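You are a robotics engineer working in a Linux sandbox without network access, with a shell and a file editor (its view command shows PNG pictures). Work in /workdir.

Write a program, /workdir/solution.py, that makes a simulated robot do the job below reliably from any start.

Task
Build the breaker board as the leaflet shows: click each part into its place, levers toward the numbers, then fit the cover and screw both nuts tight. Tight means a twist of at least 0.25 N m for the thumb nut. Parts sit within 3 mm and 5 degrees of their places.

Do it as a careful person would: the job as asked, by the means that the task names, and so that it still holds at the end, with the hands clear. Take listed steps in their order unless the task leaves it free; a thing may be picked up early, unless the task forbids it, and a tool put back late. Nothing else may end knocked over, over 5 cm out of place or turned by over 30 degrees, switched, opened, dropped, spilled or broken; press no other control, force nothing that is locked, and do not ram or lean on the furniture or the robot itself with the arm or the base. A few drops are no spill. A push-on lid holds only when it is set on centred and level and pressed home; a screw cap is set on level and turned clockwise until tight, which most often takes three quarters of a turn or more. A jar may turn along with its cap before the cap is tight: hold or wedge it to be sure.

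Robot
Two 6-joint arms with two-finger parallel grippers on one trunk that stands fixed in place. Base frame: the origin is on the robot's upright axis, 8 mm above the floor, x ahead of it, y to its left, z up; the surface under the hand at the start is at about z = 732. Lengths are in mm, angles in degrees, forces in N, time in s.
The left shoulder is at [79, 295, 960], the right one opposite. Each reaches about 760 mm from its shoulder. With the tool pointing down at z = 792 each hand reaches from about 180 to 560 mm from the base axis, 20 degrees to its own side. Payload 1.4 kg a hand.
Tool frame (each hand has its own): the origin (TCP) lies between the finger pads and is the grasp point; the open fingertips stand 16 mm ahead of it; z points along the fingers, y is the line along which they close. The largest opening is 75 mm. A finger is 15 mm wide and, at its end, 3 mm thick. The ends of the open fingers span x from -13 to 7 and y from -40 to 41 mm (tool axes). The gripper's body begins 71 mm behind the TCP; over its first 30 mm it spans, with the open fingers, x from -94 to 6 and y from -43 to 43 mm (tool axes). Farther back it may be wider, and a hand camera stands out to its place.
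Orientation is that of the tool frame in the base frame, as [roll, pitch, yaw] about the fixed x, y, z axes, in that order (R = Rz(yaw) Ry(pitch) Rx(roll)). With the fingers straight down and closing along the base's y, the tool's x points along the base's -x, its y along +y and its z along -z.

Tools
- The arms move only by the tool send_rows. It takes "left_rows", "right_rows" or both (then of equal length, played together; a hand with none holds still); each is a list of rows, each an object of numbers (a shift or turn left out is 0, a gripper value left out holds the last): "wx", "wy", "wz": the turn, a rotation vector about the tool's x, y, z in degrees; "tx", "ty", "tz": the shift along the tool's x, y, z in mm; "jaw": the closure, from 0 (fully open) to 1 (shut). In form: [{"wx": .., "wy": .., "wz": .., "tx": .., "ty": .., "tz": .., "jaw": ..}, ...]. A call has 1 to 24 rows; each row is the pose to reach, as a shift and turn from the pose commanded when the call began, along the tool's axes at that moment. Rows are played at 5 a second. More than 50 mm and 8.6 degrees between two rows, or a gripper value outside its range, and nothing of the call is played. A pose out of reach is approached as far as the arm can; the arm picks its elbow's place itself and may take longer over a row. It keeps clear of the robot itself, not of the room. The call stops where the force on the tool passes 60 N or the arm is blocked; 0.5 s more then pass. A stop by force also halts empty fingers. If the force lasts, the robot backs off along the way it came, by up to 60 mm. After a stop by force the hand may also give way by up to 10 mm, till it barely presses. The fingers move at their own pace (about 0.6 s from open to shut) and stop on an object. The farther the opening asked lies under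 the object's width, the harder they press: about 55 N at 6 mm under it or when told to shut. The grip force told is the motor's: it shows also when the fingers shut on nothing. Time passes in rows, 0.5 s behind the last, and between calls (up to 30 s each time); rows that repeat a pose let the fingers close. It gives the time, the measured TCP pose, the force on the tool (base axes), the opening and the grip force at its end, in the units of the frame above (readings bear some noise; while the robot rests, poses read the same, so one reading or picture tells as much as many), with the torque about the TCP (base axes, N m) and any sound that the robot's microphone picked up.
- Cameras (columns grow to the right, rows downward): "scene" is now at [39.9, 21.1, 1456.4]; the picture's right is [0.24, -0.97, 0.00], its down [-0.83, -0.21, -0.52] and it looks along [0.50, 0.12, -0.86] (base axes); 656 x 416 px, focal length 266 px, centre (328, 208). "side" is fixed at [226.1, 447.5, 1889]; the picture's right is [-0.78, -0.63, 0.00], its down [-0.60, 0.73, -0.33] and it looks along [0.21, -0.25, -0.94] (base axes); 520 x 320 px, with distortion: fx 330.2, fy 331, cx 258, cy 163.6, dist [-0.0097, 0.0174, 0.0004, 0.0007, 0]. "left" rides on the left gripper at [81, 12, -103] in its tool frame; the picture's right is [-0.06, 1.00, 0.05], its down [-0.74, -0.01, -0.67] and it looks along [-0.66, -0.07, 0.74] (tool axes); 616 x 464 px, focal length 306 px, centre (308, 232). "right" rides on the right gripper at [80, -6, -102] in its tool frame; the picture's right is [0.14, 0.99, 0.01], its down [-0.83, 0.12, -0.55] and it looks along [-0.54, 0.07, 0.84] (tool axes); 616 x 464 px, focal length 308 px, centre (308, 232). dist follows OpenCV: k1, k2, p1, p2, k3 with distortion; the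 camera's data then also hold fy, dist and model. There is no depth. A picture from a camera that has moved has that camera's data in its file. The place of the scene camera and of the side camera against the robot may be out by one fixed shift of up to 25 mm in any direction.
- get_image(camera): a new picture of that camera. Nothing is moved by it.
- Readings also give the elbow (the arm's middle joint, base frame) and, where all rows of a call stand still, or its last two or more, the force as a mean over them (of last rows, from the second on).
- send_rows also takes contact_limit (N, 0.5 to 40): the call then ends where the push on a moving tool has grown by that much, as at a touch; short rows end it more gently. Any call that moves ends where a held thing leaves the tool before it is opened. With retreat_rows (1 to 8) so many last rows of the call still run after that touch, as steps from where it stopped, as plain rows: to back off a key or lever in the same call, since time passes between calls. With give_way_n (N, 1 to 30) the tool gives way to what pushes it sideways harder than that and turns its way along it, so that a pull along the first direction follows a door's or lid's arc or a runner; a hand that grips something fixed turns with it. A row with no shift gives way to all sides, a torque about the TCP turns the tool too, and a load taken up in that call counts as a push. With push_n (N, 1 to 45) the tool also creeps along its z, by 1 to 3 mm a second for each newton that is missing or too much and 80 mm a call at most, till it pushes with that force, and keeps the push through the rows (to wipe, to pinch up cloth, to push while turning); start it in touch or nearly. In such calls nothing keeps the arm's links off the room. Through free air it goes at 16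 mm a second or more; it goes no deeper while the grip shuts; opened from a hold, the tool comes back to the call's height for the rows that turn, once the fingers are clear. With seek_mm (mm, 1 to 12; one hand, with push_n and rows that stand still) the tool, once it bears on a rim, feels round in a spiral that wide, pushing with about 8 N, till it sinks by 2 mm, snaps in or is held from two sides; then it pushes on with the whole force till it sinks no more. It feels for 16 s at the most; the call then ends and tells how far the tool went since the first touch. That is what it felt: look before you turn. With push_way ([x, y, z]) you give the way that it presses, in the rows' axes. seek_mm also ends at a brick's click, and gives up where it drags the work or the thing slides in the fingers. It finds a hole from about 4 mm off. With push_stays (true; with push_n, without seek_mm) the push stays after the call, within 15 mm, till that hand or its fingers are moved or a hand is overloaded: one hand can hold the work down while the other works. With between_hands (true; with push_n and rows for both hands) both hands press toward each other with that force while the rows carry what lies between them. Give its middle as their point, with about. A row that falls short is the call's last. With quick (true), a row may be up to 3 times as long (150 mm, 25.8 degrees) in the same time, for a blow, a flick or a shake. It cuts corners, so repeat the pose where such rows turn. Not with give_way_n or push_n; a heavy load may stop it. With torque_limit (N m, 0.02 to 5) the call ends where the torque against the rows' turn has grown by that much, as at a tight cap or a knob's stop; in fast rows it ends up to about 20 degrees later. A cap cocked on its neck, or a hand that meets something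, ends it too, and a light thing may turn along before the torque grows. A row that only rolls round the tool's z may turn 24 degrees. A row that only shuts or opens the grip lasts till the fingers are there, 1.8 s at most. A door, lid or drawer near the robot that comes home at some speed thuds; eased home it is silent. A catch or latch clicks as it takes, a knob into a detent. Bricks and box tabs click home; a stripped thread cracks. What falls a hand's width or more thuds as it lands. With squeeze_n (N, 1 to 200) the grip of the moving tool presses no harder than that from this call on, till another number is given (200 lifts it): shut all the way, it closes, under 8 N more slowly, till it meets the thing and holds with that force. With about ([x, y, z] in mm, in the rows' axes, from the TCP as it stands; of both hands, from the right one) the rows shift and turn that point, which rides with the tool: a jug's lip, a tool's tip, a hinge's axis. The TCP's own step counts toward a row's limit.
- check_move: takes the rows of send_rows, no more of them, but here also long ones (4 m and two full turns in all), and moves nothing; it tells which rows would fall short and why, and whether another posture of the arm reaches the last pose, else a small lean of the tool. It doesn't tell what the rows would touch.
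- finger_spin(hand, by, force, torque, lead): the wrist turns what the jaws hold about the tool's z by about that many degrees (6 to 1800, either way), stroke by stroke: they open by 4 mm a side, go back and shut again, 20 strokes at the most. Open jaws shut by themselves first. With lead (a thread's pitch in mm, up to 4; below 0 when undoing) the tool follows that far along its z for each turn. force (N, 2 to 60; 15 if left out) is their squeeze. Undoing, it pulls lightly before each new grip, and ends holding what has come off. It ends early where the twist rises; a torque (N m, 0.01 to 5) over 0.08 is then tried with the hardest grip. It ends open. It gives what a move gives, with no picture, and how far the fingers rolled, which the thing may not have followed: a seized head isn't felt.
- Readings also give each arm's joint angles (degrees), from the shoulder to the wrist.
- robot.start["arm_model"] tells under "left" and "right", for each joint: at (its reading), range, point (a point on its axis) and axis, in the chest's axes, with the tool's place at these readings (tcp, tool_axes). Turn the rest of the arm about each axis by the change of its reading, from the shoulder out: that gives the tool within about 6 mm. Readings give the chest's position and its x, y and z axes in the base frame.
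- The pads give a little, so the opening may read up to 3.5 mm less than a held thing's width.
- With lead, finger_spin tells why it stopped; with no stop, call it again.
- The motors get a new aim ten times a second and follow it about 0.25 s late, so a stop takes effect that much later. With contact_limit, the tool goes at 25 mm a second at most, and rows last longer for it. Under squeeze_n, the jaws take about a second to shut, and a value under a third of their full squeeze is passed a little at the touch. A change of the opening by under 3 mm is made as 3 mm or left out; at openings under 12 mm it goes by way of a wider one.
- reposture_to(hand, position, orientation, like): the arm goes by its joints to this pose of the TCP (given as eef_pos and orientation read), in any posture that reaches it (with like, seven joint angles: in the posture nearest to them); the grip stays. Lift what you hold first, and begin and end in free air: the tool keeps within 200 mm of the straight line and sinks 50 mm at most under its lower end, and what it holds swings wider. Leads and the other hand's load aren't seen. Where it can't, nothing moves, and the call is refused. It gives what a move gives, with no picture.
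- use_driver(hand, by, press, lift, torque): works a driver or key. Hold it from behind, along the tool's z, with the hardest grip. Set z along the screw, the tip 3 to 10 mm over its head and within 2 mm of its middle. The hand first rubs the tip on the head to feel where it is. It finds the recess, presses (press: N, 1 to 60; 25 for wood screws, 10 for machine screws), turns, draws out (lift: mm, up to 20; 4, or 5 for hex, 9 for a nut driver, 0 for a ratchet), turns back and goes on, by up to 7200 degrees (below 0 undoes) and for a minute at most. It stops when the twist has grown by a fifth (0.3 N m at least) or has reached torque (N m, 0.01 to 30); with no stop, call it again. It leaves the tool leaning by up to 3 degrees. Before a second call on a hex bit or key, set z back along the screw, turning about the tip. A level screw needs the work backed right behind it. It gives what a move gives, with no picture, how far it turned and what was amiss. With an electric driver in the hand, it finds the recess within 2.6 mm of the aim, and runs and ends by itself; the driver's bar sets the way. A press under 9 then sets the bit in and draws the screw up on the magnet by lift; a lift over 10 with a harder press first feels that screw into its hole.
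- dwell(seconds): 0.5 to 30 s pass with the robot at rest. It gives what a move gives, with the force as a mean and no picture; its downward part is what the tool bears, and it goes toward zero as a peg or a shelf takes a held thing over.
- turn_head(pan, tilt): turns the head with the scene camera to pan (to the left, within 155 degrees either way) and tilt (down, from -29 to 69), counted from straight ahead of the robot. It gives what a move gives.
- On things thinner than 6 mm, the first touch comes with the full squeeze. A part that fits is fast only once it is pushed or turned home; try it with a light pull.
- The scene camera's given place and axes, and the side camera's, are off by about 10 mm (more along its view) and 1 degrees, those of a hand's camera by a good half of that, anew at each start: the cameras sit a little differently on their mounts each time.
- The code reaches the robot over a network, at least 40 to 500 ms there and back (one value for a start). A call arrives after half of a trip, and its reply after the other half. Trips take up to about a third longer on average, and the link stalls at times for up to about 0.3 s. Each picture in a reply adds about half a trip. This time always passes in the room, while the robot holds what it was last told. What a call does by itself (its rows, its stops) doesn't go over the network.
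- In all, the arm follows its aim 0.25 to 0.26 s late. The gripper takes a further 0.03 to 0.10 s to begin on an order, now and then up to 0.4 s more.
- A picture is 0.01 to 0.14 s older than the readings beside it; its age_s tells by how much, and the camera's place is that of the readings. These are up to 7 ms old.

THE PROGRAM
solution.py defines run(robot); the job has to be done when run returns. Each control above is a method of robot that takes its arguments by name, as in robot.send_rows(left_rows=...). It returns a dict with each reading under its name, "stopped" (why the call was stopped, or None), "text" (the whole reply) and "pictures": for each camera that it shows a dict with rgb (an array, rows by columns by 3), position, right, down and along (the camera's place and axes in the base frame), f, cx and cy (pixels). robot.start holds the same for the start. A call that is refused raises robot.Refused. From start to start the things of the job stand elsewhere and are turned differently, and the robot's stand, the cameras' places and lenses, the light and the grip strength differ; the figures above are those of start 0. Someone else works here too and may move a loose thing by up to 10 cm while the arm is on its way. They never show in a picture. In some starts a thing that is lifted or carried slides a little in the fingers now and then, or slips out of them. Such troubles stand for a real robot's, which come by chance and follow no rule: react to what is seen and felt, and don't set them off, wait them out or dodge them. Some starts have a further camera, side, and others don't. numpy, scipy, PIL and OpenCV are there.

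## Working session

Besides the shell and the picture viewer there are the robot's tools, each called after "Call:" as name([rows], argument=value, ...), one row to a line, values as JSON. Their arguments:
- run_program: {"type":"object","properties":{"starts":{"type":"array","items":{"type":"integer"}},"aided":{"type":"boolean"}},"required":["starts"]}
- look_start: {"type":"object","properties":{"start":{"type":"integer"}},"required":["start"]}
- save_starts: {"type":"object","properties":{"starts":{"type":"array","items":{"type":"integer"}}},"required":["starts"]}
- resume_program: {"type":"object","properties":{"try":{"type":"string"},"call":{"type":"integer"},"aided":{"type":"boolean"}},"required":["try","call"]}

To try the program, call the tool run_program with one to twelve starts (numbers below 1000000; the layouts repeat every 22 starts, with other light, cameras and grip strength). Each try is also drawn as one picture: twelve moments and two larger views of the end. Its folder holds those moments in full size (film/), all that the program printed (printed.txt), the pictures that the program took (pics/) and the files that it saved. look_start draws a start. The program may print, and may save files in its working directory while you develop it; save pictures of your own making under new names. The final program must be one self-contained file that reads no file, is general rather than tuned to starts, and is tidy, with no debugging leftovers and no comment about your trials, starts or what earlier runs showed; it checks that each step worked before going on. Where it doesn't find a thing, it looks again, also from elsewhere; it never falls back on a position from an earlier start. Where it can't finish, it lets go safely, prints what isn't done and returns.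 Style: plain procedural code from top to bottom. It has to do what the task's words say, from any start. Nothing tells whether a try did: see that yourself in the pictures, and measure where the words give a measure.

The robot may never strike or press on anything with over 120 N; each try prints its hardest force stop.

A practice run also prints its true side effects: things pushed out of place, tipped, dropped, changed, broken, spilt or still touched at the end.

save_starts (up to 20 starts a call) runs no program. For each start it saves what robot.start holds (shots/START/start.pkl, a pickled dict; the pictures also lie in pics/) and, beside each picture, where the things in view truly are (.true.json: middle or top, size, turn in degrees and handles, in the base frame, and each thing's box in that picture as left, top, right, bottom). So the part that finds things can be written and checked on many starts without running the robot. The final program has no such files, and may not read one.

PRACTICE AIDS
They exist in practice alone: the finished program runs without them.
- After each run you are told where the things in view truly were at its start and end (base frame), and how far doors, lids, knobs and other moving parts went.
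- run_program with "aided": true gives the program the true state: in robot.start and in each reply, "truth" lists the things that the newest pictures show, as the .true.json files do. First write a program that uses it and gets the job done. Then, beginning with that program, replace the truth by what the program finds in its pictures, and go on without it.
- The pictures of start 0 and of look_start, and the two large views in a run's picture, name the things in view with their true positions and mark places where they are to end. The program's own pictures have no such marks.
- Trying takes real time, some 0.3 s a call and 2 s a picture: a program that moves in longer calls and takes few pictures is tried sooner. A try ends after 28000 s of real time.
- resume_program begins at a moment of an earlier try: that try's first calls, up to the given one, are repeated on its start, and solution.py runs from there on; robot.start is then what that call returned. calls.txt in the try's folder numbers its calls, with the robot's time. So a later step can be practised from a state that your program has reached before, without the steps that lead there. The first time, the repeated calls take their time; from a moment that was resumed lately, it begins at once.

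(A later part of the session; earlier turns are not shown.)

```bash
cd /workdir && cat src/10_geometry.py src/20_shapes.py src/25_parts.py
```

```text
"""Builds the breaker board: bars, modules, cover and thumb nuts, in the leaflet's order.

Lengths are in mm and angles in degrees. A pose is a 4 x 4 matrix; a twist is a small
change of a pose in its own axes (three shifts, three turns).
"""
from types import SimpleNamespace as Record

import cv2
import numpy as np
from scipy.spatial.distance import cdist
from scipy.spatial.transform import Rotation

S = Record()
HANDS = ('left', 'right')
OTHER = {'left': 'right', 'right': 'left'}
SIDE = {'left': 1, 'right': -1}


# ---------------------------------------------------------------- poses

def turn(vector):
    return cv2.Rodrigues(np.radians(np.asarray(vector, float)))[0]


def pose(place=(0, 0, 0), axes=np.eye(3)):
    T = np.eye(4)
    T[:3, :3], T[:3, 3] = axes, place
    return T


def shift(x, y, z):
    return pose((x, y, z))


def rot(axis, angle):
    """Turn about x, y or z (0, 1, 2); an array of angles gives an array of poses."""
    angle = np.radians(angle)
    i, j = (axis + 1) % 3, (axis + 2) % 3
    T = np.zeros(np.shape(angle) + (4, 4))
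    T[..., axis, axis] = T[..., 3, 3] = 1
    T[..., i, i] = T[..., j, j] = np.cos(angle)
    T[..., j, i] = np.sin(angle)
    T[..., i, j] = -T[..., j, i]
    return T


def inv(T):
    return np.linalg.inv(T)


def nudge(change):
    return pose(change[:3], turn(change[3:6]))


def twist(T):
    return np.r_[T[:3, 3], Rotation.from_matrix(T[:3, :3]).as_rotvec(degrees=True)]


def carry(T, points):
    return points @ np.swapaxes(T[..., :3, :3], -1, -2) + (T[..., None, :3, 3] if T.ndim > 2 else T[:3, 3])


def adjoint(T):
    """Takes a twist in the frame T into the frame that T is given in."""
    A = np.zeros((6, 6))
    A[:3, :3] = A[3:, 3:] = T[:3, :3]
    A[:3, 3:] = np.radians(np.cross(T[:3, 3], T[:3, :3].T).T)
    return A


def between(A, B, part):
    return pose(A[:3, 3] + part * (B[:3, 3] - A[:3, 3]), A[:3, :3] @ turn(part * twist(inv(A) @ B)[3:]))


def size(v):
    return np.linalg.norm(v, axis=-1)


def unit(v):
    return v / (size(v)[..., None] + 1e-12)


def ramp(x, zero, one):
    return np.clip((x - zero) / (one - zero), 0, 1)


def wrap(angle):
    return (angle + 180) % 360 - 180


def bearing(v):
    return np.degrees(np.arctan2(v[..., 1], v[..., 0]))


def corners(low, high):
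    return np.array([[x, y, z] for x in (low[0], high[0]) for y in (low[1], high[1]) for z in (low[2], high[2])], float)


# ---------------------------------------------------------------- arms

UPPER_ARM, FOREARM, WRIST, TOOL = 264.0, (245.0, 60.0), 74.0, (44.0, 0.0, 166.3)
FLANGE = rot(1, 90)
JOINT_AXES = (2, 1, 1, 1, 2, 0)
MASSES = ((1, 1.5, (0, 0, 132)), (2, 1.0, (122, 0, 55)), (3, 0.47, (50, 0, 50)), (4, 0.4, (0, 0, 0)), (5, 0.75, (70, 0, 0)))
SHOULDER = {hand: np.array([60.0, 300.0 * SIDE[hand], 960.0]) for hand in HANDS}


def links(hand, q):
    """Frames of the six joints and of the tool; q is swing, shoulder, elbow, pitch, yaw, roll."""
    q = np.asarray(q, float)
    steps = ((SHOULDER[hand], 2), ((20, 0, 0), 1), ((0, 0, UPPER_ARM), 1),
             ((FOREARM[0], 0, FOREARM[1]), 1), ((WRIST, 0, 0), 2), ((0, 0, 0), 0))
    T, frames = np.eye(4), []
    for i, (place, axis) in enumerate(steps):
        T = T @ pose(place) @ rot(axis, q[..., i])
        frames.append(T)
    return frames + [T @ (FLANGE @ pose(TOOL))]


def forward(hand, q):
    return links(hand, q)[-1]


def inverse(hand, T):
    """Joint angles for tool poses; the arm is stretched where they are out of reach."""
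    wrist = T[..., :3, 3] - T[..., :3, :3] @ np.array(TOOL) - SHOULDER[hand]
    swing = bearing(wrist)
    A = rot(2, -swing) @ T @ FLANGE.T
    pitch = np.arctan2(-A[..., 2, 0], A[..., 0, 0])
    x = size(wrist[..., :2]) - 20 - WRIST * np.cos(pitch)
    z = wrist[..., 2] + WRIST * np.sin(pitch)
    span, fore = np.hypot(x, z), np.hypot(*FOREARM)
    span = np.clip(span, 30, UPPER_ARM + fore - 0.01)
    shoulder = np.arctan2(x, z) - np.arccos((span ** 2 + UPPER_ARM ** 2 - fore ** 2) / (2 * span * UPPER_ARM))
    elbow = np.arccos((span ** 2 - UPPER_ARM ** 2 - fore ** 2) / (2 * UPPER_ARM * fore)) - np.arctan2(*FOREARM)
    rest = [shoulder, elbow, pitch - shoulder - elbow, np.arcsin(np.clip(A[..., 1, 0], -1, 1)),
            np.arctan2(-A[..., 1, 2], A[..., 1, 1])]
    return np.stack([swing] + [np.degrees(angle) for angle in rest], -1)


def jacobian(hand, q):
    """The tool's twist for one degree of each joint."""
    frames = links(hand, q)
    back = inv(frames[-1])
    return np.stack([adjoint(back @ frames[i])[:, 3 + axis] for i, axis in enumerate(JOINT_AXES)], 1)


def weight_torques(hand, q):
    """About what the arm's own weight puts on each joint, in N m."""
    frames, torques = links(hand, q), np.zeros(6)
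    for link, mass, centre in MASSES:
        place = carry(frames[link], np.array(centre))
        for i, axis in enumerate(JOINT_AXES[:link + 1]):
            lever = place - frames[i][:3, 3]
            torques[i] += 0.00981 * mass * (lever[0] * frames[i][1, axis] - lever[1] * frames[i][0, axis])
    return torques


def tool_down(place, heading=0.0, tilt=0.0):
    """A tool pose with the fingers down, then tilted toward the heading."""
    return pose(place) @ rot(2, heading) @ rot(1, 180 - tilt)


# ---------------------------------------------------------------- shapes

PAINTS = ('table', 'grey', 'white', 'slate', 'steel', 'black', 'brass',
          'red', 'orange', 'yellow', 'green', 'blue', 'purple')
ROUND = -1


def solid_edges(index, low, high, bevel, spacing):
    """Rows of: place, direction, the two faces' normals, rounding and solid, along each edge."""
    rows, axes = [], np.eye(3)
    flat = high[2] - low[2] < 0.3
    if bevel == ROUND:
        middle, radius = (low + high) / 2, (high[0] - low[0]) / 2
        for angle in np.linspace(0, 2 * np.pi, 24 if radius > 8 else 12, endpoint=False):
            out = np.array([np.cos(angle), np.sin(angle), 0])
            for z, up in ((high[2], 1), (low[2], -1))[:1 if flat else 2]:
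                rows.append(np.r_[middle[:2] + radius * out[:2], z, np.cross(axes[2], out), out, up * axes[2], 0, index])
        for z in np.arange(low[2] + 2, high[2] - 1, 2.5):
            for way in (1, -1):
                rows.append(np.r_[middle[:2], z, way * axes[2], np.zeros(6), radius, index])
        return rows
    for k in range(3):
        i, j = (k + 1) % 3, (k + 2) % 3
        length = high[k] - low[k] - (0, 2, 1)[k] * bevel
        count = 0 if length < 2.9 else int(np.ceil(min(length / spacing, 7.1 * np.sqrt(length) / spacing) - 0.013))
        for a, b in ((-1, -1), (-1, 1), (1, -1), (1, 1)):
            if flat and (a * axes[i] + b * axes[j])[2] < 0:
                continue
            radius = bevel if k == 0 and b > 0 else 0
            for n in range(count):
                place = np.zeros(3)
                place[k] = low[k] + (k == 1) * bevel + length * (n + 0.5) / count
                place[i] = high[i] - radius if a > 0 else low[i] + radius
                place[j] = high[j] - radius if b > 0 else low[j] + radius
                rows.append(np.r_[place, axes[k], a * axes[i], b * axes[j], radius, index])
    return rows


def make_shape(solids, spacing=3.0):
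    """A solid is (paint, x0, x1, y0, y1, z0, z1, r): a box whose top edges along x are rounded by r,
    or an upright cylinder where r is ROUND."""
    numbers = np.array([solid[1:] for solid in solids], float)
    ends = np.sort(numbers[:, :6].reshape(-1, 3, 2))
    low, high, bevel = ends[..., 0], ends[..., 1], numbers[:, 6]
    edges = np.array([row for i in range(len(solids)) for row in solid_edges(i, low[i], high[i], bevel[i], spacing)])
    hulls = [edges[(edges[:, 13] == i) & (edges[:, 12] == 0), :3] if bevel[i] == ROUND else corners(low[i], high[i])
             for i in range(len(solids))]
    least, most = np.minimum(low.min(0), 0), high.max(0)
    return Record(low=low, high=high, round=np.flatnonzero(bevel == ROUND), edges=edges, hulls=hulls,
                  paint=np.array([PAINTS.index(solid[0]) for solid in solids]),
                  box=corners(least, most), middle=(least + most) / 2)


def cast(shape, eye, rays):
    """First hits of rays in the shape's frame: distance in ray lengths, solid (-1: none) and face."""
    rays = np.where(np.abs(rays) < 1e-9, 1e-9, rays)
    near, far = [], []
    for k in range(3):
        a = (shape.low[:, k] - eye[k]) / rays[:, k, None]
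        b = (shape.high[:, k] - eye[k]) / rays[:, k, None]
        near.append(np.minimum(a, b))
        far.append(np.maximum(a, b))
    for i in shape.round:
        start = eye[:2] - (shape.low[i, :2] + shape.high[i, :2]) / 2
        a, b = (rays[:, :2] ** 2).sum(1), rays[:, :2] @ start
        root = b * b - a * (start @ start - (shape.high[i, 0] - shape.low[i, 0]) ** 2 / 4)
        root = np.sign(root) * np.sqrt(np.abs(root))
        near[0][:, i] = near[1][:, i] = (-b - root) / a
        far[0][:, i] = far[1][:, i] = (-b + root) / a
    enter = np.maximum(np.maximum(near[0], near[1]), near[2])
    enter[(enter > np.minimum(np.minimum(far[0], far[1]), far[2])) | (enter < 0)] = 1e6
    solid, each = enter.argmin(1), np.arange(len(rays))
    distance = enter[each, solid]
    return distance, np.where(distance < 1e6, solid, -1), np.argmax([n[each, solid] for n in near], 0)


# ---------------------------------------------------------------- the kit, at its usual size

RAIL_Y, PLATE_TOP, STUD_X, SOCKET_X, SOCKET_Y, COVER_TOP = -12.0, 7.8, 136.0, 60.0, 50.0, 49.7
NOSE_TOP, BAR_TOP, STUD_TOP, NUT_TOP = 64.3, 27.9, 71.0, 15.0
MODULES = {'main switch': ('red', 18.7), 'earth leakage unit': ('yellow', 18.7), 'surge arrester': ('purple', 8.8),
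           'stove breaker': ('orange', 8.8), 'geyser breaker': ('green', 8.8), 'plug breaker': ('blue', 8.8),
           'light breaker': ('white', 8.8), 'blanking module': ('black', 8.8)}
BARS = {'neutral bar': 'blue', 'earth bar': 'green'}


def plate_solids():
    top = PLATE_TOP - 0.2
    solids = [('slate', -150, 150, -75, 75, 2, top, 0), ('white', -120.2, 120.2, -65.6, -54.4, top, top + 0.1, 0),
              ('steel', -126.2, 126.2, RAIL_Y - 17.4, RAIL_Y + 17.4, top, 15.2, 1.6)]
    for k in (-1, 1):
        solids += [('black', x - 0.5, x + 0.5, RAIL_Y + 22 * k, RAIL_Y + 38 * k, top, 18.7, 0)
                   for x in (-120, -80, *range(-40, 121, 20))]
        solids += [('black', -140, 140, 67.9 * k, 71.2 * k, top, 9.5, 0), ('black', -140, 140, 67.8 * k, 68.4 * k, 9.5, 13.4, 0)]
        solids += [('steel', k * STUD_X - r, k * STUD_X + r, RAIL_Y - r, RAIL_Y + r, low, high, ROUND)
                   for r, low, high in ((5.5, top, 54.6), (2.1, 54.6, STUD_TOP))]
        x, y = k * SOCKET_X, SOCKET_Y
        for j in (-1, 1):
            for out, low, high in ((0, top, 11.1), (2.25, 11.1, 13.4)):
                solids += [('black', x - 35.5 - out, x + 35.5 + out, y + j * (6.45 + out), y + j * 9.3, low, high, 0),
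                           ('black', x + j * (35.5 + out), x + j * 38.3, y - 9.3, y + 9.3, low, high, 0)]
    return solids


def module_solids(paint, w):
    solids = [('grey', -w, w, -40, 40, 6.2, 44, 0), ('grey', -w, w, -40, -18, 0, 6.2, 0), ('grey', -w, w, 18, 40, 0, 6.2, 0),
              (paint, -w - 0.15, w + 0.15, -22.5, 22.5, 44, NOSE_TOP, 3.4)]
    if paint != 'black':
        solids += [('black' if paint == 'white' else paint, 3.3 - w, w - 3.3, -13.8, -8.1, NOSE_TOP, 73, 1),
                   ('black', 2 - w, w - 2, -15, -3, NOSE_TOP, NOSE_TOP + 0.1, 0),
                   ('white', 0.5 - w, w - 0.5, 6.8, 15.3, NOSE_TOP, NOSE_TOP + 0.1, 0)]
    return solids


def cover_solids():
    top, under, near, far = COVER_TOP, COVER_TOP - 2.7, RAIL_Y - 23.6, RAIL_Y + 23.6
    solids = [('white', -150, 150, far, 75, under, top, 0), ('white', -150, 150, -75, near, under, top, 0),
              ('white', -44, 44, 30.5, 43.2, top, 68, 1.5)]
    for k in (-1, 1):
        solids += [('white', 120.9 * k, 150 * k, near, far, under, top, 0), ('white', -150, 150, 72 * k, 75 * k, 0, under, 0),
                   ('white', 147 * k, 150 * k, -72, 72, 0, under, 0),
                   ('black', k * STUD_X - 3.7, k * STUD_X + 3.7, RAIL_Y - 3.7, RAIL_Y + 3.7, top, top + 0.1, ROUND)]
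    for paint, first, last in (('red', 1, 2), ('yellow', 3, 4), ('purple', 5, 5), ('orange', 6, 6), ('green', 7, 7),
                               ('blue', 8, 8), ('blue', 9, 9), ('black', 12, 12)):
        solids.append((paint, 20 * first - 139.2, 20 * last - 120.8, -44.2, -40, top, top + 0.1, 0))
    return solids


def make_shapes():
    shapes = {kind: make_shape(module_solids(*look)) for kind, look in MODULES.items()}
    for kind, paint in BARS.items():
        shapes[kind] = make_shape([(paint, -35, 35, -5.7, 5.7, 0, 19.8, 0), ('brass', -32.1, 32.1, -3.6, 3.6, 19.8, BAR_TOP, 0)], 2.5)
    shapes['plate'], shapes['cover'] = make_shape(plate_solids(), 5.0), make_shape(cover_solids(), 4.0)
    shapes['nut'] = make_shape([('brass', -11.45, 11.45, -11.45, 11.45, 0, NUT_TOP, ROUND),
                                ('black', -2.7, 2.7, -2.7, 2.7, NUT_TOP, NUT_TOP + 0.1, ROUND)])
    return shapes


def finger_shape(gap):
    """The open fingers' outline as the hand's own camera sees it."""
    lines = (((7, 2.9, 16), (7, 7.7, -10.9), (0, 1, 0), 10), ((7, 7.7, -10.9), (7, 15.6, -30), (0, 1, 0), 14),
             ((7, 0.05, 16), (-5.8, 0.05, 16), (0, -1, 1), 4), ((-5.8, 0.05, 16), (-36.8, 1.35, -20), (0, -1, 0), 16),
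             ((7, 0.05, 16), (7, 2.9, 16), (0, 0, 1), 3))
    rows = []
    for mirror in ([1, 1, 1], [1, -1, 1]):
        for a, b, out, count in lines:
            a, b = ((np.array(end) + [0, gap / 2, 0]) * mirror for end in (a, b))
            rows += [np.r_[a + (b - a) * (i + 1) / (count + 1), unit(b - a), 0, 0, 0, np.multiply(out, mirror), 0, 0]
                     for i in range(count)]
    return Record(edges=np.array(rows), low=None, paint=[PAINTS.index('black'), 0])


def gripper_hulls(gap):
    """Convex pieces that cover the fingers and the gripper's body."""
    tip = [(x, y, z) for z, back, thick in ((16, -6, 3), (-11, -30, 8)) for x in (back, 7) for y in (0, thick)]
    middle = [(x, y, z) for z, back, thick in ((-11, -30, 8), (-37, -64, 19)) for x in (back, 7) for y in (0, thick)]
    root = [(x, y, z) for z, back, thick in ((-37, -64, 19), (-46, -96, 26), (-70, -96, 30)) for x in (back, 8) for y in (-1, thick)]
    return [(np.array(piece) + [0, gap / 2, 0]) * [1, k, 1] for piece in (tip, middle, root) for k in (-1, 1)] + [
        corners((-96, -50, -90), (9, 50, -53))]
```

```bash
cd /workdir && cat src/30_vision.py src/40_estimate.py
```

```text
# ---------------------------------------------------------------- pictures

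def told_pose(picture):
    axes = np.c_[picture['right'], picture['down'], picture['along']]
    return pose(picture['position'], Rotation.from_matrix(axes).as_matrix())


def make_view(picture, white):
    """A picture with its colour cast taken out, and the camera's data."""
    rgb = cv2.GaussianBlur(picture['rgb'].astype(np.float32), (0, 0), 0.6)
    burnt = ramp(rgb.min(2, keepdims=True), 205, 245)
    rgb = (rgb / (white * (1 - burnt) + burnt)).astype(np.float32)
    hue, saturation, value = cv2.split(cv2.cvtColor(cv2.GaussianBlur(rgb, (0, 0), 0.6), cv2.COLOR_RGB2HSV))
    return Record(rgb=rgb, hue=hue, saturation=saturation * value / (value + 4), value=value, maps={},
                  told=told_pose(picture), f=picture['f'],
                  centre=np.array([picture['cx'], picture['cy']]) - 0.5, free=np.ones(value.shape, np.float32),
                  table=(30.0, 0.38, 110.0))


def project(view, points):
    return view.f * points[..., :2] / np.maximum(points[..., 2:], 5) + view.centre


def sample(image, pixels):
    pixels = np.asarray(pixels, np.float32)
    grid = pixels if pixels.ndim == 3 else pixels[None]
    out = cv2.remap(image, np.ascontiguousarray(grid), None, cv2.INTER_LINEAR)
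    return out if pixels.ndim == 3 else out[0]


def fill(image, pixels, value):
    hull = cv2.convexHull(np.round(np.clip(pixels, -4000, 4000) * 16).astype(np.int32))
    cv2.fillConvexPoly(image, hull, value, cv2.LINE_8, 4)


def learn_table(view, where):
    chosen = (where > 0) & (np.abs(wrap(view.hue - 32)) < 35) & (view.saturation > 0.12)
    if chosen.sum() > 500:
        hue, saturation, value = (layer[chosen][::7] for layer in (view.hue, view.saturation, view.value))
        view.table = (float(np.median(wrap(hue))), float(np.median(saturation)), float(np.median(value)))
    view.maps = {}


def likeness(view, paint):
    """How well each pixel fits a paint, from 0 to 1."""
    if paint in view.maps:
        return view.maps[paint]
    name, sat = PAINTS[paint], view.saturation
    table_hue, table_sat, table_value = view.table
    light = view.value / table_value

    def tint(hue, width, pale, full):
        return ramp(np.abs(wrap(view.hue - hue)), width + 7, width) * ramp(sat, pale, full)

    strong = max(table_sat + 0.08, 0.46)
    plain = ramp(sat * ramp(np.abs(wrap(view.hue - table_hue)), 90, 40), 0.75 * table_sat, 0.35 * table_sat)
    plain = plain * ramp(sat, 0.40, 0.24)
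    if name == 'table':
        out = tint(table_hue, 22, 0.35 * table_sat, 0.75 * table_sat) * ramp(sat, table_sat + 0.3, table_sat + 0.14)
    elif name == 'grey':
        out = plain * ramp(light, 0.42, 0.65)
    elif name == 'white':
        out = plain * ramp(light, 0.5, 1.35)
    elif name == 'slate':
        out = plain * ramp(light, 0.3, 0.6)
    elif name == 'steel':
        out = plain * ramp(light, 0.25, 0.5)
    elif name == 'black':
        out = ramp(light, 0.75, 0.4) * ramp(sat * light, 0.17, 0.08)
    elif name == 'brass':
        out = tint(43, 15, table_sat + 0.07, table_sat + 0.22)
    else:
        out = tint(*{'red': (0, 15, strong, strong + 0.14), 'orange': (22, 8, strong, strong + 0.16),
                     'yellow': (49, 11, strong, strong + 0.16), 'green': (132, 30, 0.22, 0.4),
                     'blue': (222, 17, 0.3, 0.48), 'purple': (272, 19, 0.24, 0.4)}[name])
    view.maps[paint] = out.astype(np.float32)
    return view.maps[paint]


def soft_likeness(view, paint, blur):
    if (paint, blur) not in view.maps:
        width = (2 * blur + 1,) * 2
        view.maps[paint, blur] = cv2.blur(cv2.blur(likeness(view, paint), width), width)
    return view.maps[paint, blur]


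def facing_edges(shape, eye):
    """Edge points that the shape itself doesn't hide: rows, places, the way across and the paints on both sides."""
    E = shape.edges
    sight = unit(E[:, :3] - eye)
    first, second = (sight * E[:, 6:9]).sum(1) < 0, (sight * E[:, 9:12]).sum(1) < 0
    rows = np.flatnonzero(first | second | ~E[:, 6:9].any(1))
    E, sight, crease = E[rows], sight[rows], (first & second)[rows]
    outward = unit(E[:, 6:9] + E[:, 9:12])
    across = unit(np.cross(E[:, 3:6], sight))
    across *= np.where((across * outward).sum(1) < 0, -1, 1)[:, None]
    X = E[:, :3] + E[:, 12:13] * np.where(crease[:, None], outward, across)
    if shape.low is None:
        return rows, X, across, np.outer(shape.paint, np.ones(len(X), int))
    aside = across * (0.2 + 0.45 * E[:, 12:13])
    depth, solid, face = (a.reshape(2, -1) for a in cast(shape, eye, np.r_[X - aside, X + aside] - eye))
    depth = (depth - 1) * size(X - eye)
    paint = np.where(solid < 0, 0, shape.paint[solid])
    slack = 1.5 + 1.5 * E[:, 12]
    keep = (solid == E[:, 13]).any(0) & (depth.min(0) > -slack) & (solid[0] >= 0)
    keep &= (paint[0] != paint[1]) | (face[0] != face[1]) | (np.abs(depth[0] - depth[1]) > 4 * slack)
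    keep &= ~(crease & (solid[0] == solid[1]) & (E[:, 12] > 0.7)) & (paint != PAINTS.index('black')).any(0)
    return rows[keep], X[keep], across[keep], paint[:, keep]


def visible_edges(view, shape, T, others=(), masked=True):
    """The shape's edges that show at the pose T in the camera's frame; others may hide them."""
    rows, X, across, paint = facing_edges(shape, inv(T)[:3, 3] / S.scale)
    Y = carry(T, X * S.scale)
    pixel = project(view, Y)
    keep = (Y[:, 2] > 30) & (np.abs(pixel - view.centre) < view.centre - 3).all(1)
    if masked and keep.any():
        keep &= sample(view.free, pixel) > 0.99
    for other, place in others:
        if keep.any():
            back = inv(place)
            keep[keep] = cast(other, back[:3, 3] / S.scale, Y[keep] @ back[:3, :3].T / S.scale)[0] > 0.995
    X, Y, pixel = X[keep] * S.scale, Y[keep], pixel[keep]
    normal = across[keep] @ T[:3, :3].T
    slope = across[keep] * (view.f / Y[:, 2] / size(normal[:, :2]))[:, None]
    return Record(rows=rows[keep], X=X, Y=Y, pixel=pixel, normal=unit(normal[:, :2]), paint=paint[:, keep],
                  J=np.c_[slope, np.radians(np.cross(X, slope))])


def edge_points(view, edges, reach):
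    """For each edge, its three likeliest offsets in pixels and how much each counts."""
    steps = np.arange(-reach - 2, reach + 2.01, 0.5)
    grid = edges.pixel[:, None] + steps[:, None] * edges.normal[:, None]
    along = edges.normal[:, None, ::-1] * [1, -1]
    colour = sum(sample(view.rgb, grid + k * along) for k in (-1, 0, 1)) / 3
    rise = size(colour[:, 2:] - colour[:, :-2])
    fit = np.zeros((2,) + grid.shape[:2])
    for paint in np.unique(edges.paint):
        rows = (edges.paint == paint).any(0)
        values = sample(likeness(view, paint), grid[rows])
        for side in (0, 1):
            fit[side, edges.paint[side] == paint] = values[edges.paint[side, rows] == paint]
    outside = edges.paint[1] == 0
    fit[1, outside] = np.maximum(fit[1, outside], 1 - 0.7 * fit[0, outside])
    before, peak, after = rise[:, 2:-4], rise[:, 3:-3], rise[:, 4:-2]
    value = colour.mean(2)
    contrast = peak / (value[:, 4:-4] + 25)
    worth = ramp(contrast, 0.015, 0.09) * (0.2 + 0.8 * fit[0, :, :-8]) * (0.2 + 0.8 * fit[1, :, 8:])
    shade = np.select([edges.paint == PAINTS.index('black'), edges.paint == PAINTS.index('white')], [-1, 1])
    wrong = (shade[1] - shade[0])[:, None] * (value[:, 5:-3] - value[:, 3:-5]) < 0
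    worth *= np.where(wrong, np.where(outside[:, None], 0.6, 0.05), 1) * (peak >= before) * (peak > after)
    worth *= sample(view.free, grid[:, 4:-4]) > 0.99
    offset = steps[4:-4] + np.clip(0.25 * (before - after) / np.minimum(before - 2 * peak + after, -1e-6), -0.3, 0.3)
    best = np.argsort(-worth * (1 - 0.4 * np.abs(offset) / reach), 1)[:, :3]
    return np.take_along_axis(offset, best, 1), np.take_along_axis(worth, best, 1)


def rough_fit(view, shape, T, doubt, others=()):
    """Searches the poses that the doubt (a twist's covariance) allows for the best match of paints."""
    values, vectors = np.linalg.eigh(doubt)
    root = vectors * np.sqrt(np.maximum(values, 1e-12))
    tries = S.random.normal(size=(1200, 6)) * 1.25
    tries[0] = 0
    best, blur = np.zeros(6), None
    for _ in range(6):
        now = T @ nudge(root @ best)
        edges = visible_edges(view, shape, now, others, masked=False)
        rows = np.flatnonzero(edges.paint[0] != edges.paint[1])
        if len(rows) < 8:
            break
        rows = S.random.permutation(rows)[:150]
        X, Y, normal, paints = edges.X[rows], edges.Y[rows], edges.normal[rows], edges.paint[:, rows]
        if blur is None:
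            blur = min(np.median(size(edges.J @ root)) / 2.5, np.ptp(edges.pixel, axis=0).min() / 8, 7)
        width = int(max(1, round(blur)))
        moves = [project(view, carry(now @ nudge(0.01 * way), X)) - edges.pixel[rows] for way in root.T]
        pixel = (project(view, Y) + np.tensordot(tries - best, 100 * np.array(moves), 1)).astype(np.float32)
        gain = np.zeros(pixel.shape[:2], np.float32)
        for paint in np.unique(paints):
            use = (paints == paint).any(0)
            step = (normal[use] * (width + 0.7) * np.where(paints[0, use] == paint, -1, 1)[:, None]).astype(np.float32)
            image = soft_likeness(view, paint, width)
            gain[:, use] += sample(image, pixel[:, use] + step) - sample(image, pixel[:, use] - step)
        free = sample(view.free, pixel)
        score = (gain * free + 0.15 * (1 - free)).mean(1) - 0.004 * (tries ** 2).sum(1)
        elite = tries[np.argsort(-score)[:25]]
        best = elite[0]
        spread = np.linalg.cholesky(np.cov(elite.T) + 1e-5 * np.eye(6))
        tries = elite[S.random.integers(0, 25, 400) ** 2 // 25] + 0.6 * S.random.normal(size=(400, 6)) @ spread.T
        tries[0] = best
        blur *= 0.65
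    return T @ nudge(root @ best)


def fine_fit(view, shape, T, expected, doubt, others=()):
    """Draws the shape's edges onto the picture's. Gives the pose, what the edges tell and how many agree."""
    prior = inv(doubt + 1e-8 * np.eye(6))
    for reach, widths in ((5, (3.0, 2.2, 1.6, 1.2)), (3, (1.2, 0.9, 0.7, 0.7))):
        edges = visible_edges(view, shape, T, others)
        if len(edges.rows) < 10:
            return None
        offsets, worth = edge_points(view, edges, reach)
        each, step, off = np.arange(len(offsets)), np.zeros(6), twist(inv(expected) @ T)
        trust = 4 / (1 + len(each) / 60)
        for width in widths:
            miss = offsets - (edges.J @ step)[:, None]
            weights = worth / (1 + (miss / width) ** 2) ** 2
            choice = weights.argmax(1)
            weight, offset = weights[each, choice], offsets[each, choice]
            H, g = trust * (edges.J.T * weight) @ edges.J, trust * edges.J.T @ (weight * offset)
            step = np.linalg.solve(H + prior, g - prior @ off)
        T = T @ nudge(step)
    miss = offset - edges.J @ step
    agree = ramp(worth[each, choice], 0.05, 0.4) * ramp(np.abs(miss), 1.6, 0.7)
    telling = np.where(edges.paint[0] != edges.paint[1], 1, 0.3)
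    off = twist(inv(expected) @ T)
    return Record(T=T, H=H, g=g - H @ step, match=agree @ telling / telling.sum(), count=telling.sum(),
                  strain=off @ prior @ off, edges=edges, miss=miss, weight=weight)


def fit_shape(view, shape, T, doubt, others=(), good=0.7):
    """The best fit near the pose T in the camera's frame, or None where too little shows."""
    fits = [fine_fit(view, shape, T, T, doubt, others)]
    for _ in range(2):
        if fits[-1] is not None and fits[-1].match > good:
            break
        fits.append(fine_fit(view, shape, rough_fit(view, shape, T, doubt, others), T, doubt, others))
        good -= 0.1
    fits = [fit for fit in fits if fit is not None]
    return max(fits, key=lambda fit: fit.match * fit.count / (fit.count + 10) - 0.002 * fit.strain, default=None)


# ---------------------------------------------------------------- one joint estimate of arms, cameras and things
# A frame is a pose together with the slopes of its twist against all unknowns.

DRIFT = np.array([1.2, 1.2, 1.2, 0.3, 0.3, 0.3])
FIT_FLOOR = np.diag([0.15, 0.15, 0.15, 0.06, 0.06, 0.06]) ** 2


def add_unknown(value, doubts):
    known = len(S.doubt)
    item = Record(value=value, at=np.arange(known, known + len(doubts)))
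    S.doubt = np.pad(S.doubt, (0, len(doubts)))
    S.doubt[item.at, item.at] = np.square(doubts)
    S.unknowns.append(item)
    return item


def add_doubt(item, doubt):
    S.doubt[np.ix_(item.at, item.at)] += doubt


def fade(item, part):
    S.doubt[item.at] *= part
    S.doubt[:, item.at] *= part


def spread(T, doubts):
    """The covariance of independent doubts along the axes of the frame T."""
    root = adjoint(T) * doubts
    return root @ root.T


def chain(frame, T, item=None):
    slopes = adjoint(inv(T)) @ frame[1]
    if item is not None:
        slopes[:, item.at] += np.eye(6)
    return frame[0] @ T, slopes


def relative(first, second):
    T = inv(first[0]) @ second[0]
    return T, second[1] - adjoint(inv(T)) @ first[1]


def doubt_of(frame):
    return frame[1] @ S.doubt @ frame[1].T


def bend_terms(hand, q):
    """How offsets and sag under the arm's weight add to the joints' readings."""
    return np.c_[np.eye(6), np.diag(weight_torques(hand, q) - [0, 7, 5, 0, 0, 0])[:, 1:5]]


def true_tool(hand, q):
    arm = S.arms[hand]
    return forward(hand, q + bend_terms(hand, q) @ arm.bend.value) @ arm.drift.value


def joints_for(hand, T):
    """The readings at which the tool truly has the pose T."""
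    arm = S.arms[hand]
    q = inverse(hand, T @ inv(arm.drift.value))
    return q - bend_terms(hand, q - bend_terms(hand, q) @ arm.bend.value) @ arm.bend.value


def tool_of(hand):
    return true_tool(hand, S.arms[hand].q)


def frame_of(name):
    """The frame of the table, of a hand's tool or of a thing."""
    slopes = np.zeros((6, len(S.doubt)))
    if not isinstance(name, str):
        return chain(frame_of(name.parent), name.place.value, name.place)
    if name == 'table':
        slopes[2, S.table.at] = 1
        return shift(0, 0, table_z()), slopes
    arm = S.arms[name]
    slopes[:, arm.bend.at] = jacobian(name, arm.q) @ bend_terms(name, arm.q)
    slopes[:, arm.drift.at] = np.eye(6)
    return tool_of(name), slopes


def table_z():
    return float(S.table.value[0])


def pose_of(name):
    if not isinstance(name, str):
        return pose_of(name.parent) @ name.place.value
    return shift(0, 0, table_z()) if name == 'table' else tool_of(name)


def middle_of(thing):
    return carry(pose_of(thing), thing.shape.middle * S.scale)


def seen_from(view, name):
    """A frame in the camera's; a kit that is larger than thought seems nearer."""
    mount = S.arms[view.hand].mount
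    T, slopes = relative(chain(frame_of(view.hand), mount.value, mount), frame_of(name))
    if not isinstance(name, str):
        slopes[:3, S.size.at[0]] = -T[:3, 3] @ T[:3, :3] / S.scale
    return T, slopes


def camera_of(view):
    return true_tool(view.hand, view.q) @ S.arms[view.hand].mount.value


def learn(slopes, weight, pull, floor=0.0):
    """A Kalman step for a measurement that is given by its weight matrix and its pull."""
    lever = S.doubt @ slopes.T
    gain = lever @ inv(np.eye(len(slopes)) + weight @ (slopes @ lever + floor))
    S.doubt -= gain @ weight @ lever.T
    S.doubt = (S.doubt + S.doubt.T) / 2
    change = gain @ pull
    for item in S.unknowns:
        item.value = item.value @ nudge(change[item.at]) if item.value.ndim == 2 else item.value + change[item.at]
    S.scale = float(S.size.value[0])


def learn_fit(frame, fit, trust=1.0):
    learn(frame[1], trust * fit.H, trust * (fit.H @ twist(inv(frame[0]) @ fit.T) + fit.g), FIT_FLOOR)


def note_travel(arm, q):
    """What the arm's model misses changes as the arm moves."""
    way = size(q - arm.q)
    kept = np.exp(-way / 60 - 0.025 * min(way, 1))
    fade(arm.drift, kept)
    add_doubt(arm.drift, np.diag((1 - kept ** 2) * DRIFT ** 2))
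    arm.drift.value = nudge(kept * twist(arm.drift.value))
    arm.q = q


def level_doubt(thing, T, along, turning, upward=0.05, tipping=0.05):
    """Doubt about a thing at the pose T that lies mostly in the level."""
    return spread(pose(thing.shape.middle * S.scale, T[:3, :3].T), [along, along, upward, tipping, tipping, turning])


def assign(thing, parent, T, doubt):
    """Starts a thing's estimate anew, at the pose T on its parent."""
    thing.parent, thing.place.value = parent, T
    fade(thing.place, 0)
    add_doubt(thing.place, doubt)


def add_thing(kind):
    thing = Record(number=len(S.things), kind=kind, shape=S.shapes[kind], parent=None, tried=0.0,
                   place=add_unknown(np.eye(4), np.ones(6)))
    S.things.append(thing)
    return thing


def known_things():
    return [thing for thing in S.things if thing.parent is not None]


# ---------------------------------------------------------------- looking

def take_view(hand, picture=None):
    arm = S.arms[hand]
    picture = picture or S.robot.get_image(camera=hand)['pictures'][hand]
    body = np.median(picture['rgb'][-24:, 150:450].reshape(-1, 3), 0) + 1.0
    arm.casts.append(body / body.mean())
    view = make_view(picture, np.median(arm.casts[:12], 0))
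    view.hand, view.q = hand, arm.q
    mask_grippers(view)
    learn_table(view, view.free)
    return view


def mask_grippers(view):
    for hand in HANDS:
        T = inv(camera_of(view)) @ tool_of(hand)
        for hull in gripper_hulls(S.arms[hand].gap):
            points = carry(T, hull)
            if points[:, 2].min() > 5:
                fill(view.free, project(view, points), 0)
    margin = int(np.clip(5 + 8 * np.sqrt(S.doubt[(S.arms[view.hand].mount.at[0],) * 2]), 5, 35)) | 1
    view.free = cv2.erode(view.free, np.ones((margin, margin)))


def learn_mount(view):
    """Finds how the camera truly sits, by the hand's own open fingers."""
    bare = Record(**{**vars(view), 'free': np.ones_like(view.free)})
    frame, shape = seen_from(view, view.hand), finger_shape(S.arms[view.hand].gap)
    shape.edges[:, :3] /= S.scale
    fit = fit_shape(bare, shape, frame[0], doubt_of(frame) + 4 * FIT_FLOOR, good=0.9)
    if fit is not None and fit.match > 0.7:
        learn_fit(frame, fit, 0.5)
    return fit


def in_sight(view, T, shape):
    points = carry(T, np.r_[shape.box, [shape.middle]] * S.scale)
    return ((points[:, 2] > 30) & (np.abs(project(view, points) - view.centre) < view.centre).all(1)).any()


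def things_in_sight(view):
    back = inv(camera_of(view))
    placed = [(thing, back @ pose_of(thing)) for thing in known_things()]
    return [(thing, T) for thing, T in placed if thing.kind in ('plate', 'cover') or in_sight(view, T, thing.shape)]


def hiding(view, thing, T):
    """Shapes and poses of the other things that may stand before one at the pose T in the camera's frame."""
    def cone(shape, place):
        middle = carry(place, shape.middle * S.scale)
        return unit(middle), np.arcsin(min(1, S.scale * size(shape.box[0] - shape.middle) / size(middle)))
    way, width = cone(thing.shape, T)
    cones = [(other.shape, place, *cone(other.shape, place)) for other, place in things_in_sight(view) if other is not thing]
    return [(shape, place) for shape, place, to, half in cones if np.arccos(min(1, to @ way)) < width + half]


def match_thing(view, thing, extra=0.0):
    frame = seen_from(view, thing)
    return fit_shape(view, thing.shape, frame[0], 2 * doubt_of(frame) + 9 * FIT_FLOOR + extra, hiding(view, thing, frame[0]))


def convincing(thing, fit):
    return fit is not None and fit.count > 12 and fit.match > 0.55 + 2 / fit.count and fit.strain < 25


def track(view, thing):
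    """Refines the estimate by a thing that is where it was thought to be; tells whether it is."""
    fit = match_thing(view, thing)
    found = convincing(thing, fit)
    note_fit(view, thing, fit, found)  #DEV
    if found:
        learn_fit(seen_from(view, thing), fit, 0.4)
    return found


def look(hand, wanted=(), landmarks=2):
    """Takes a picture and refines the estimate by the wanted things and by a few more."""
    view = take_view(hand)
    near = sorted(things_in_sight(view), key=lambda item: size(item[1][:3, 3]) - 150 * (item[0].kind == 'plate'))
    for thing, _ in near[:landmarks + 3]:
        if landmarks and thing.kind != 'nut' and thing.parent not in HANDS and thing not in wanted:
            landmarks -= track(view, thing)
    view.found = [thing for thing in wanted if track(view, thing)]
    return view
```

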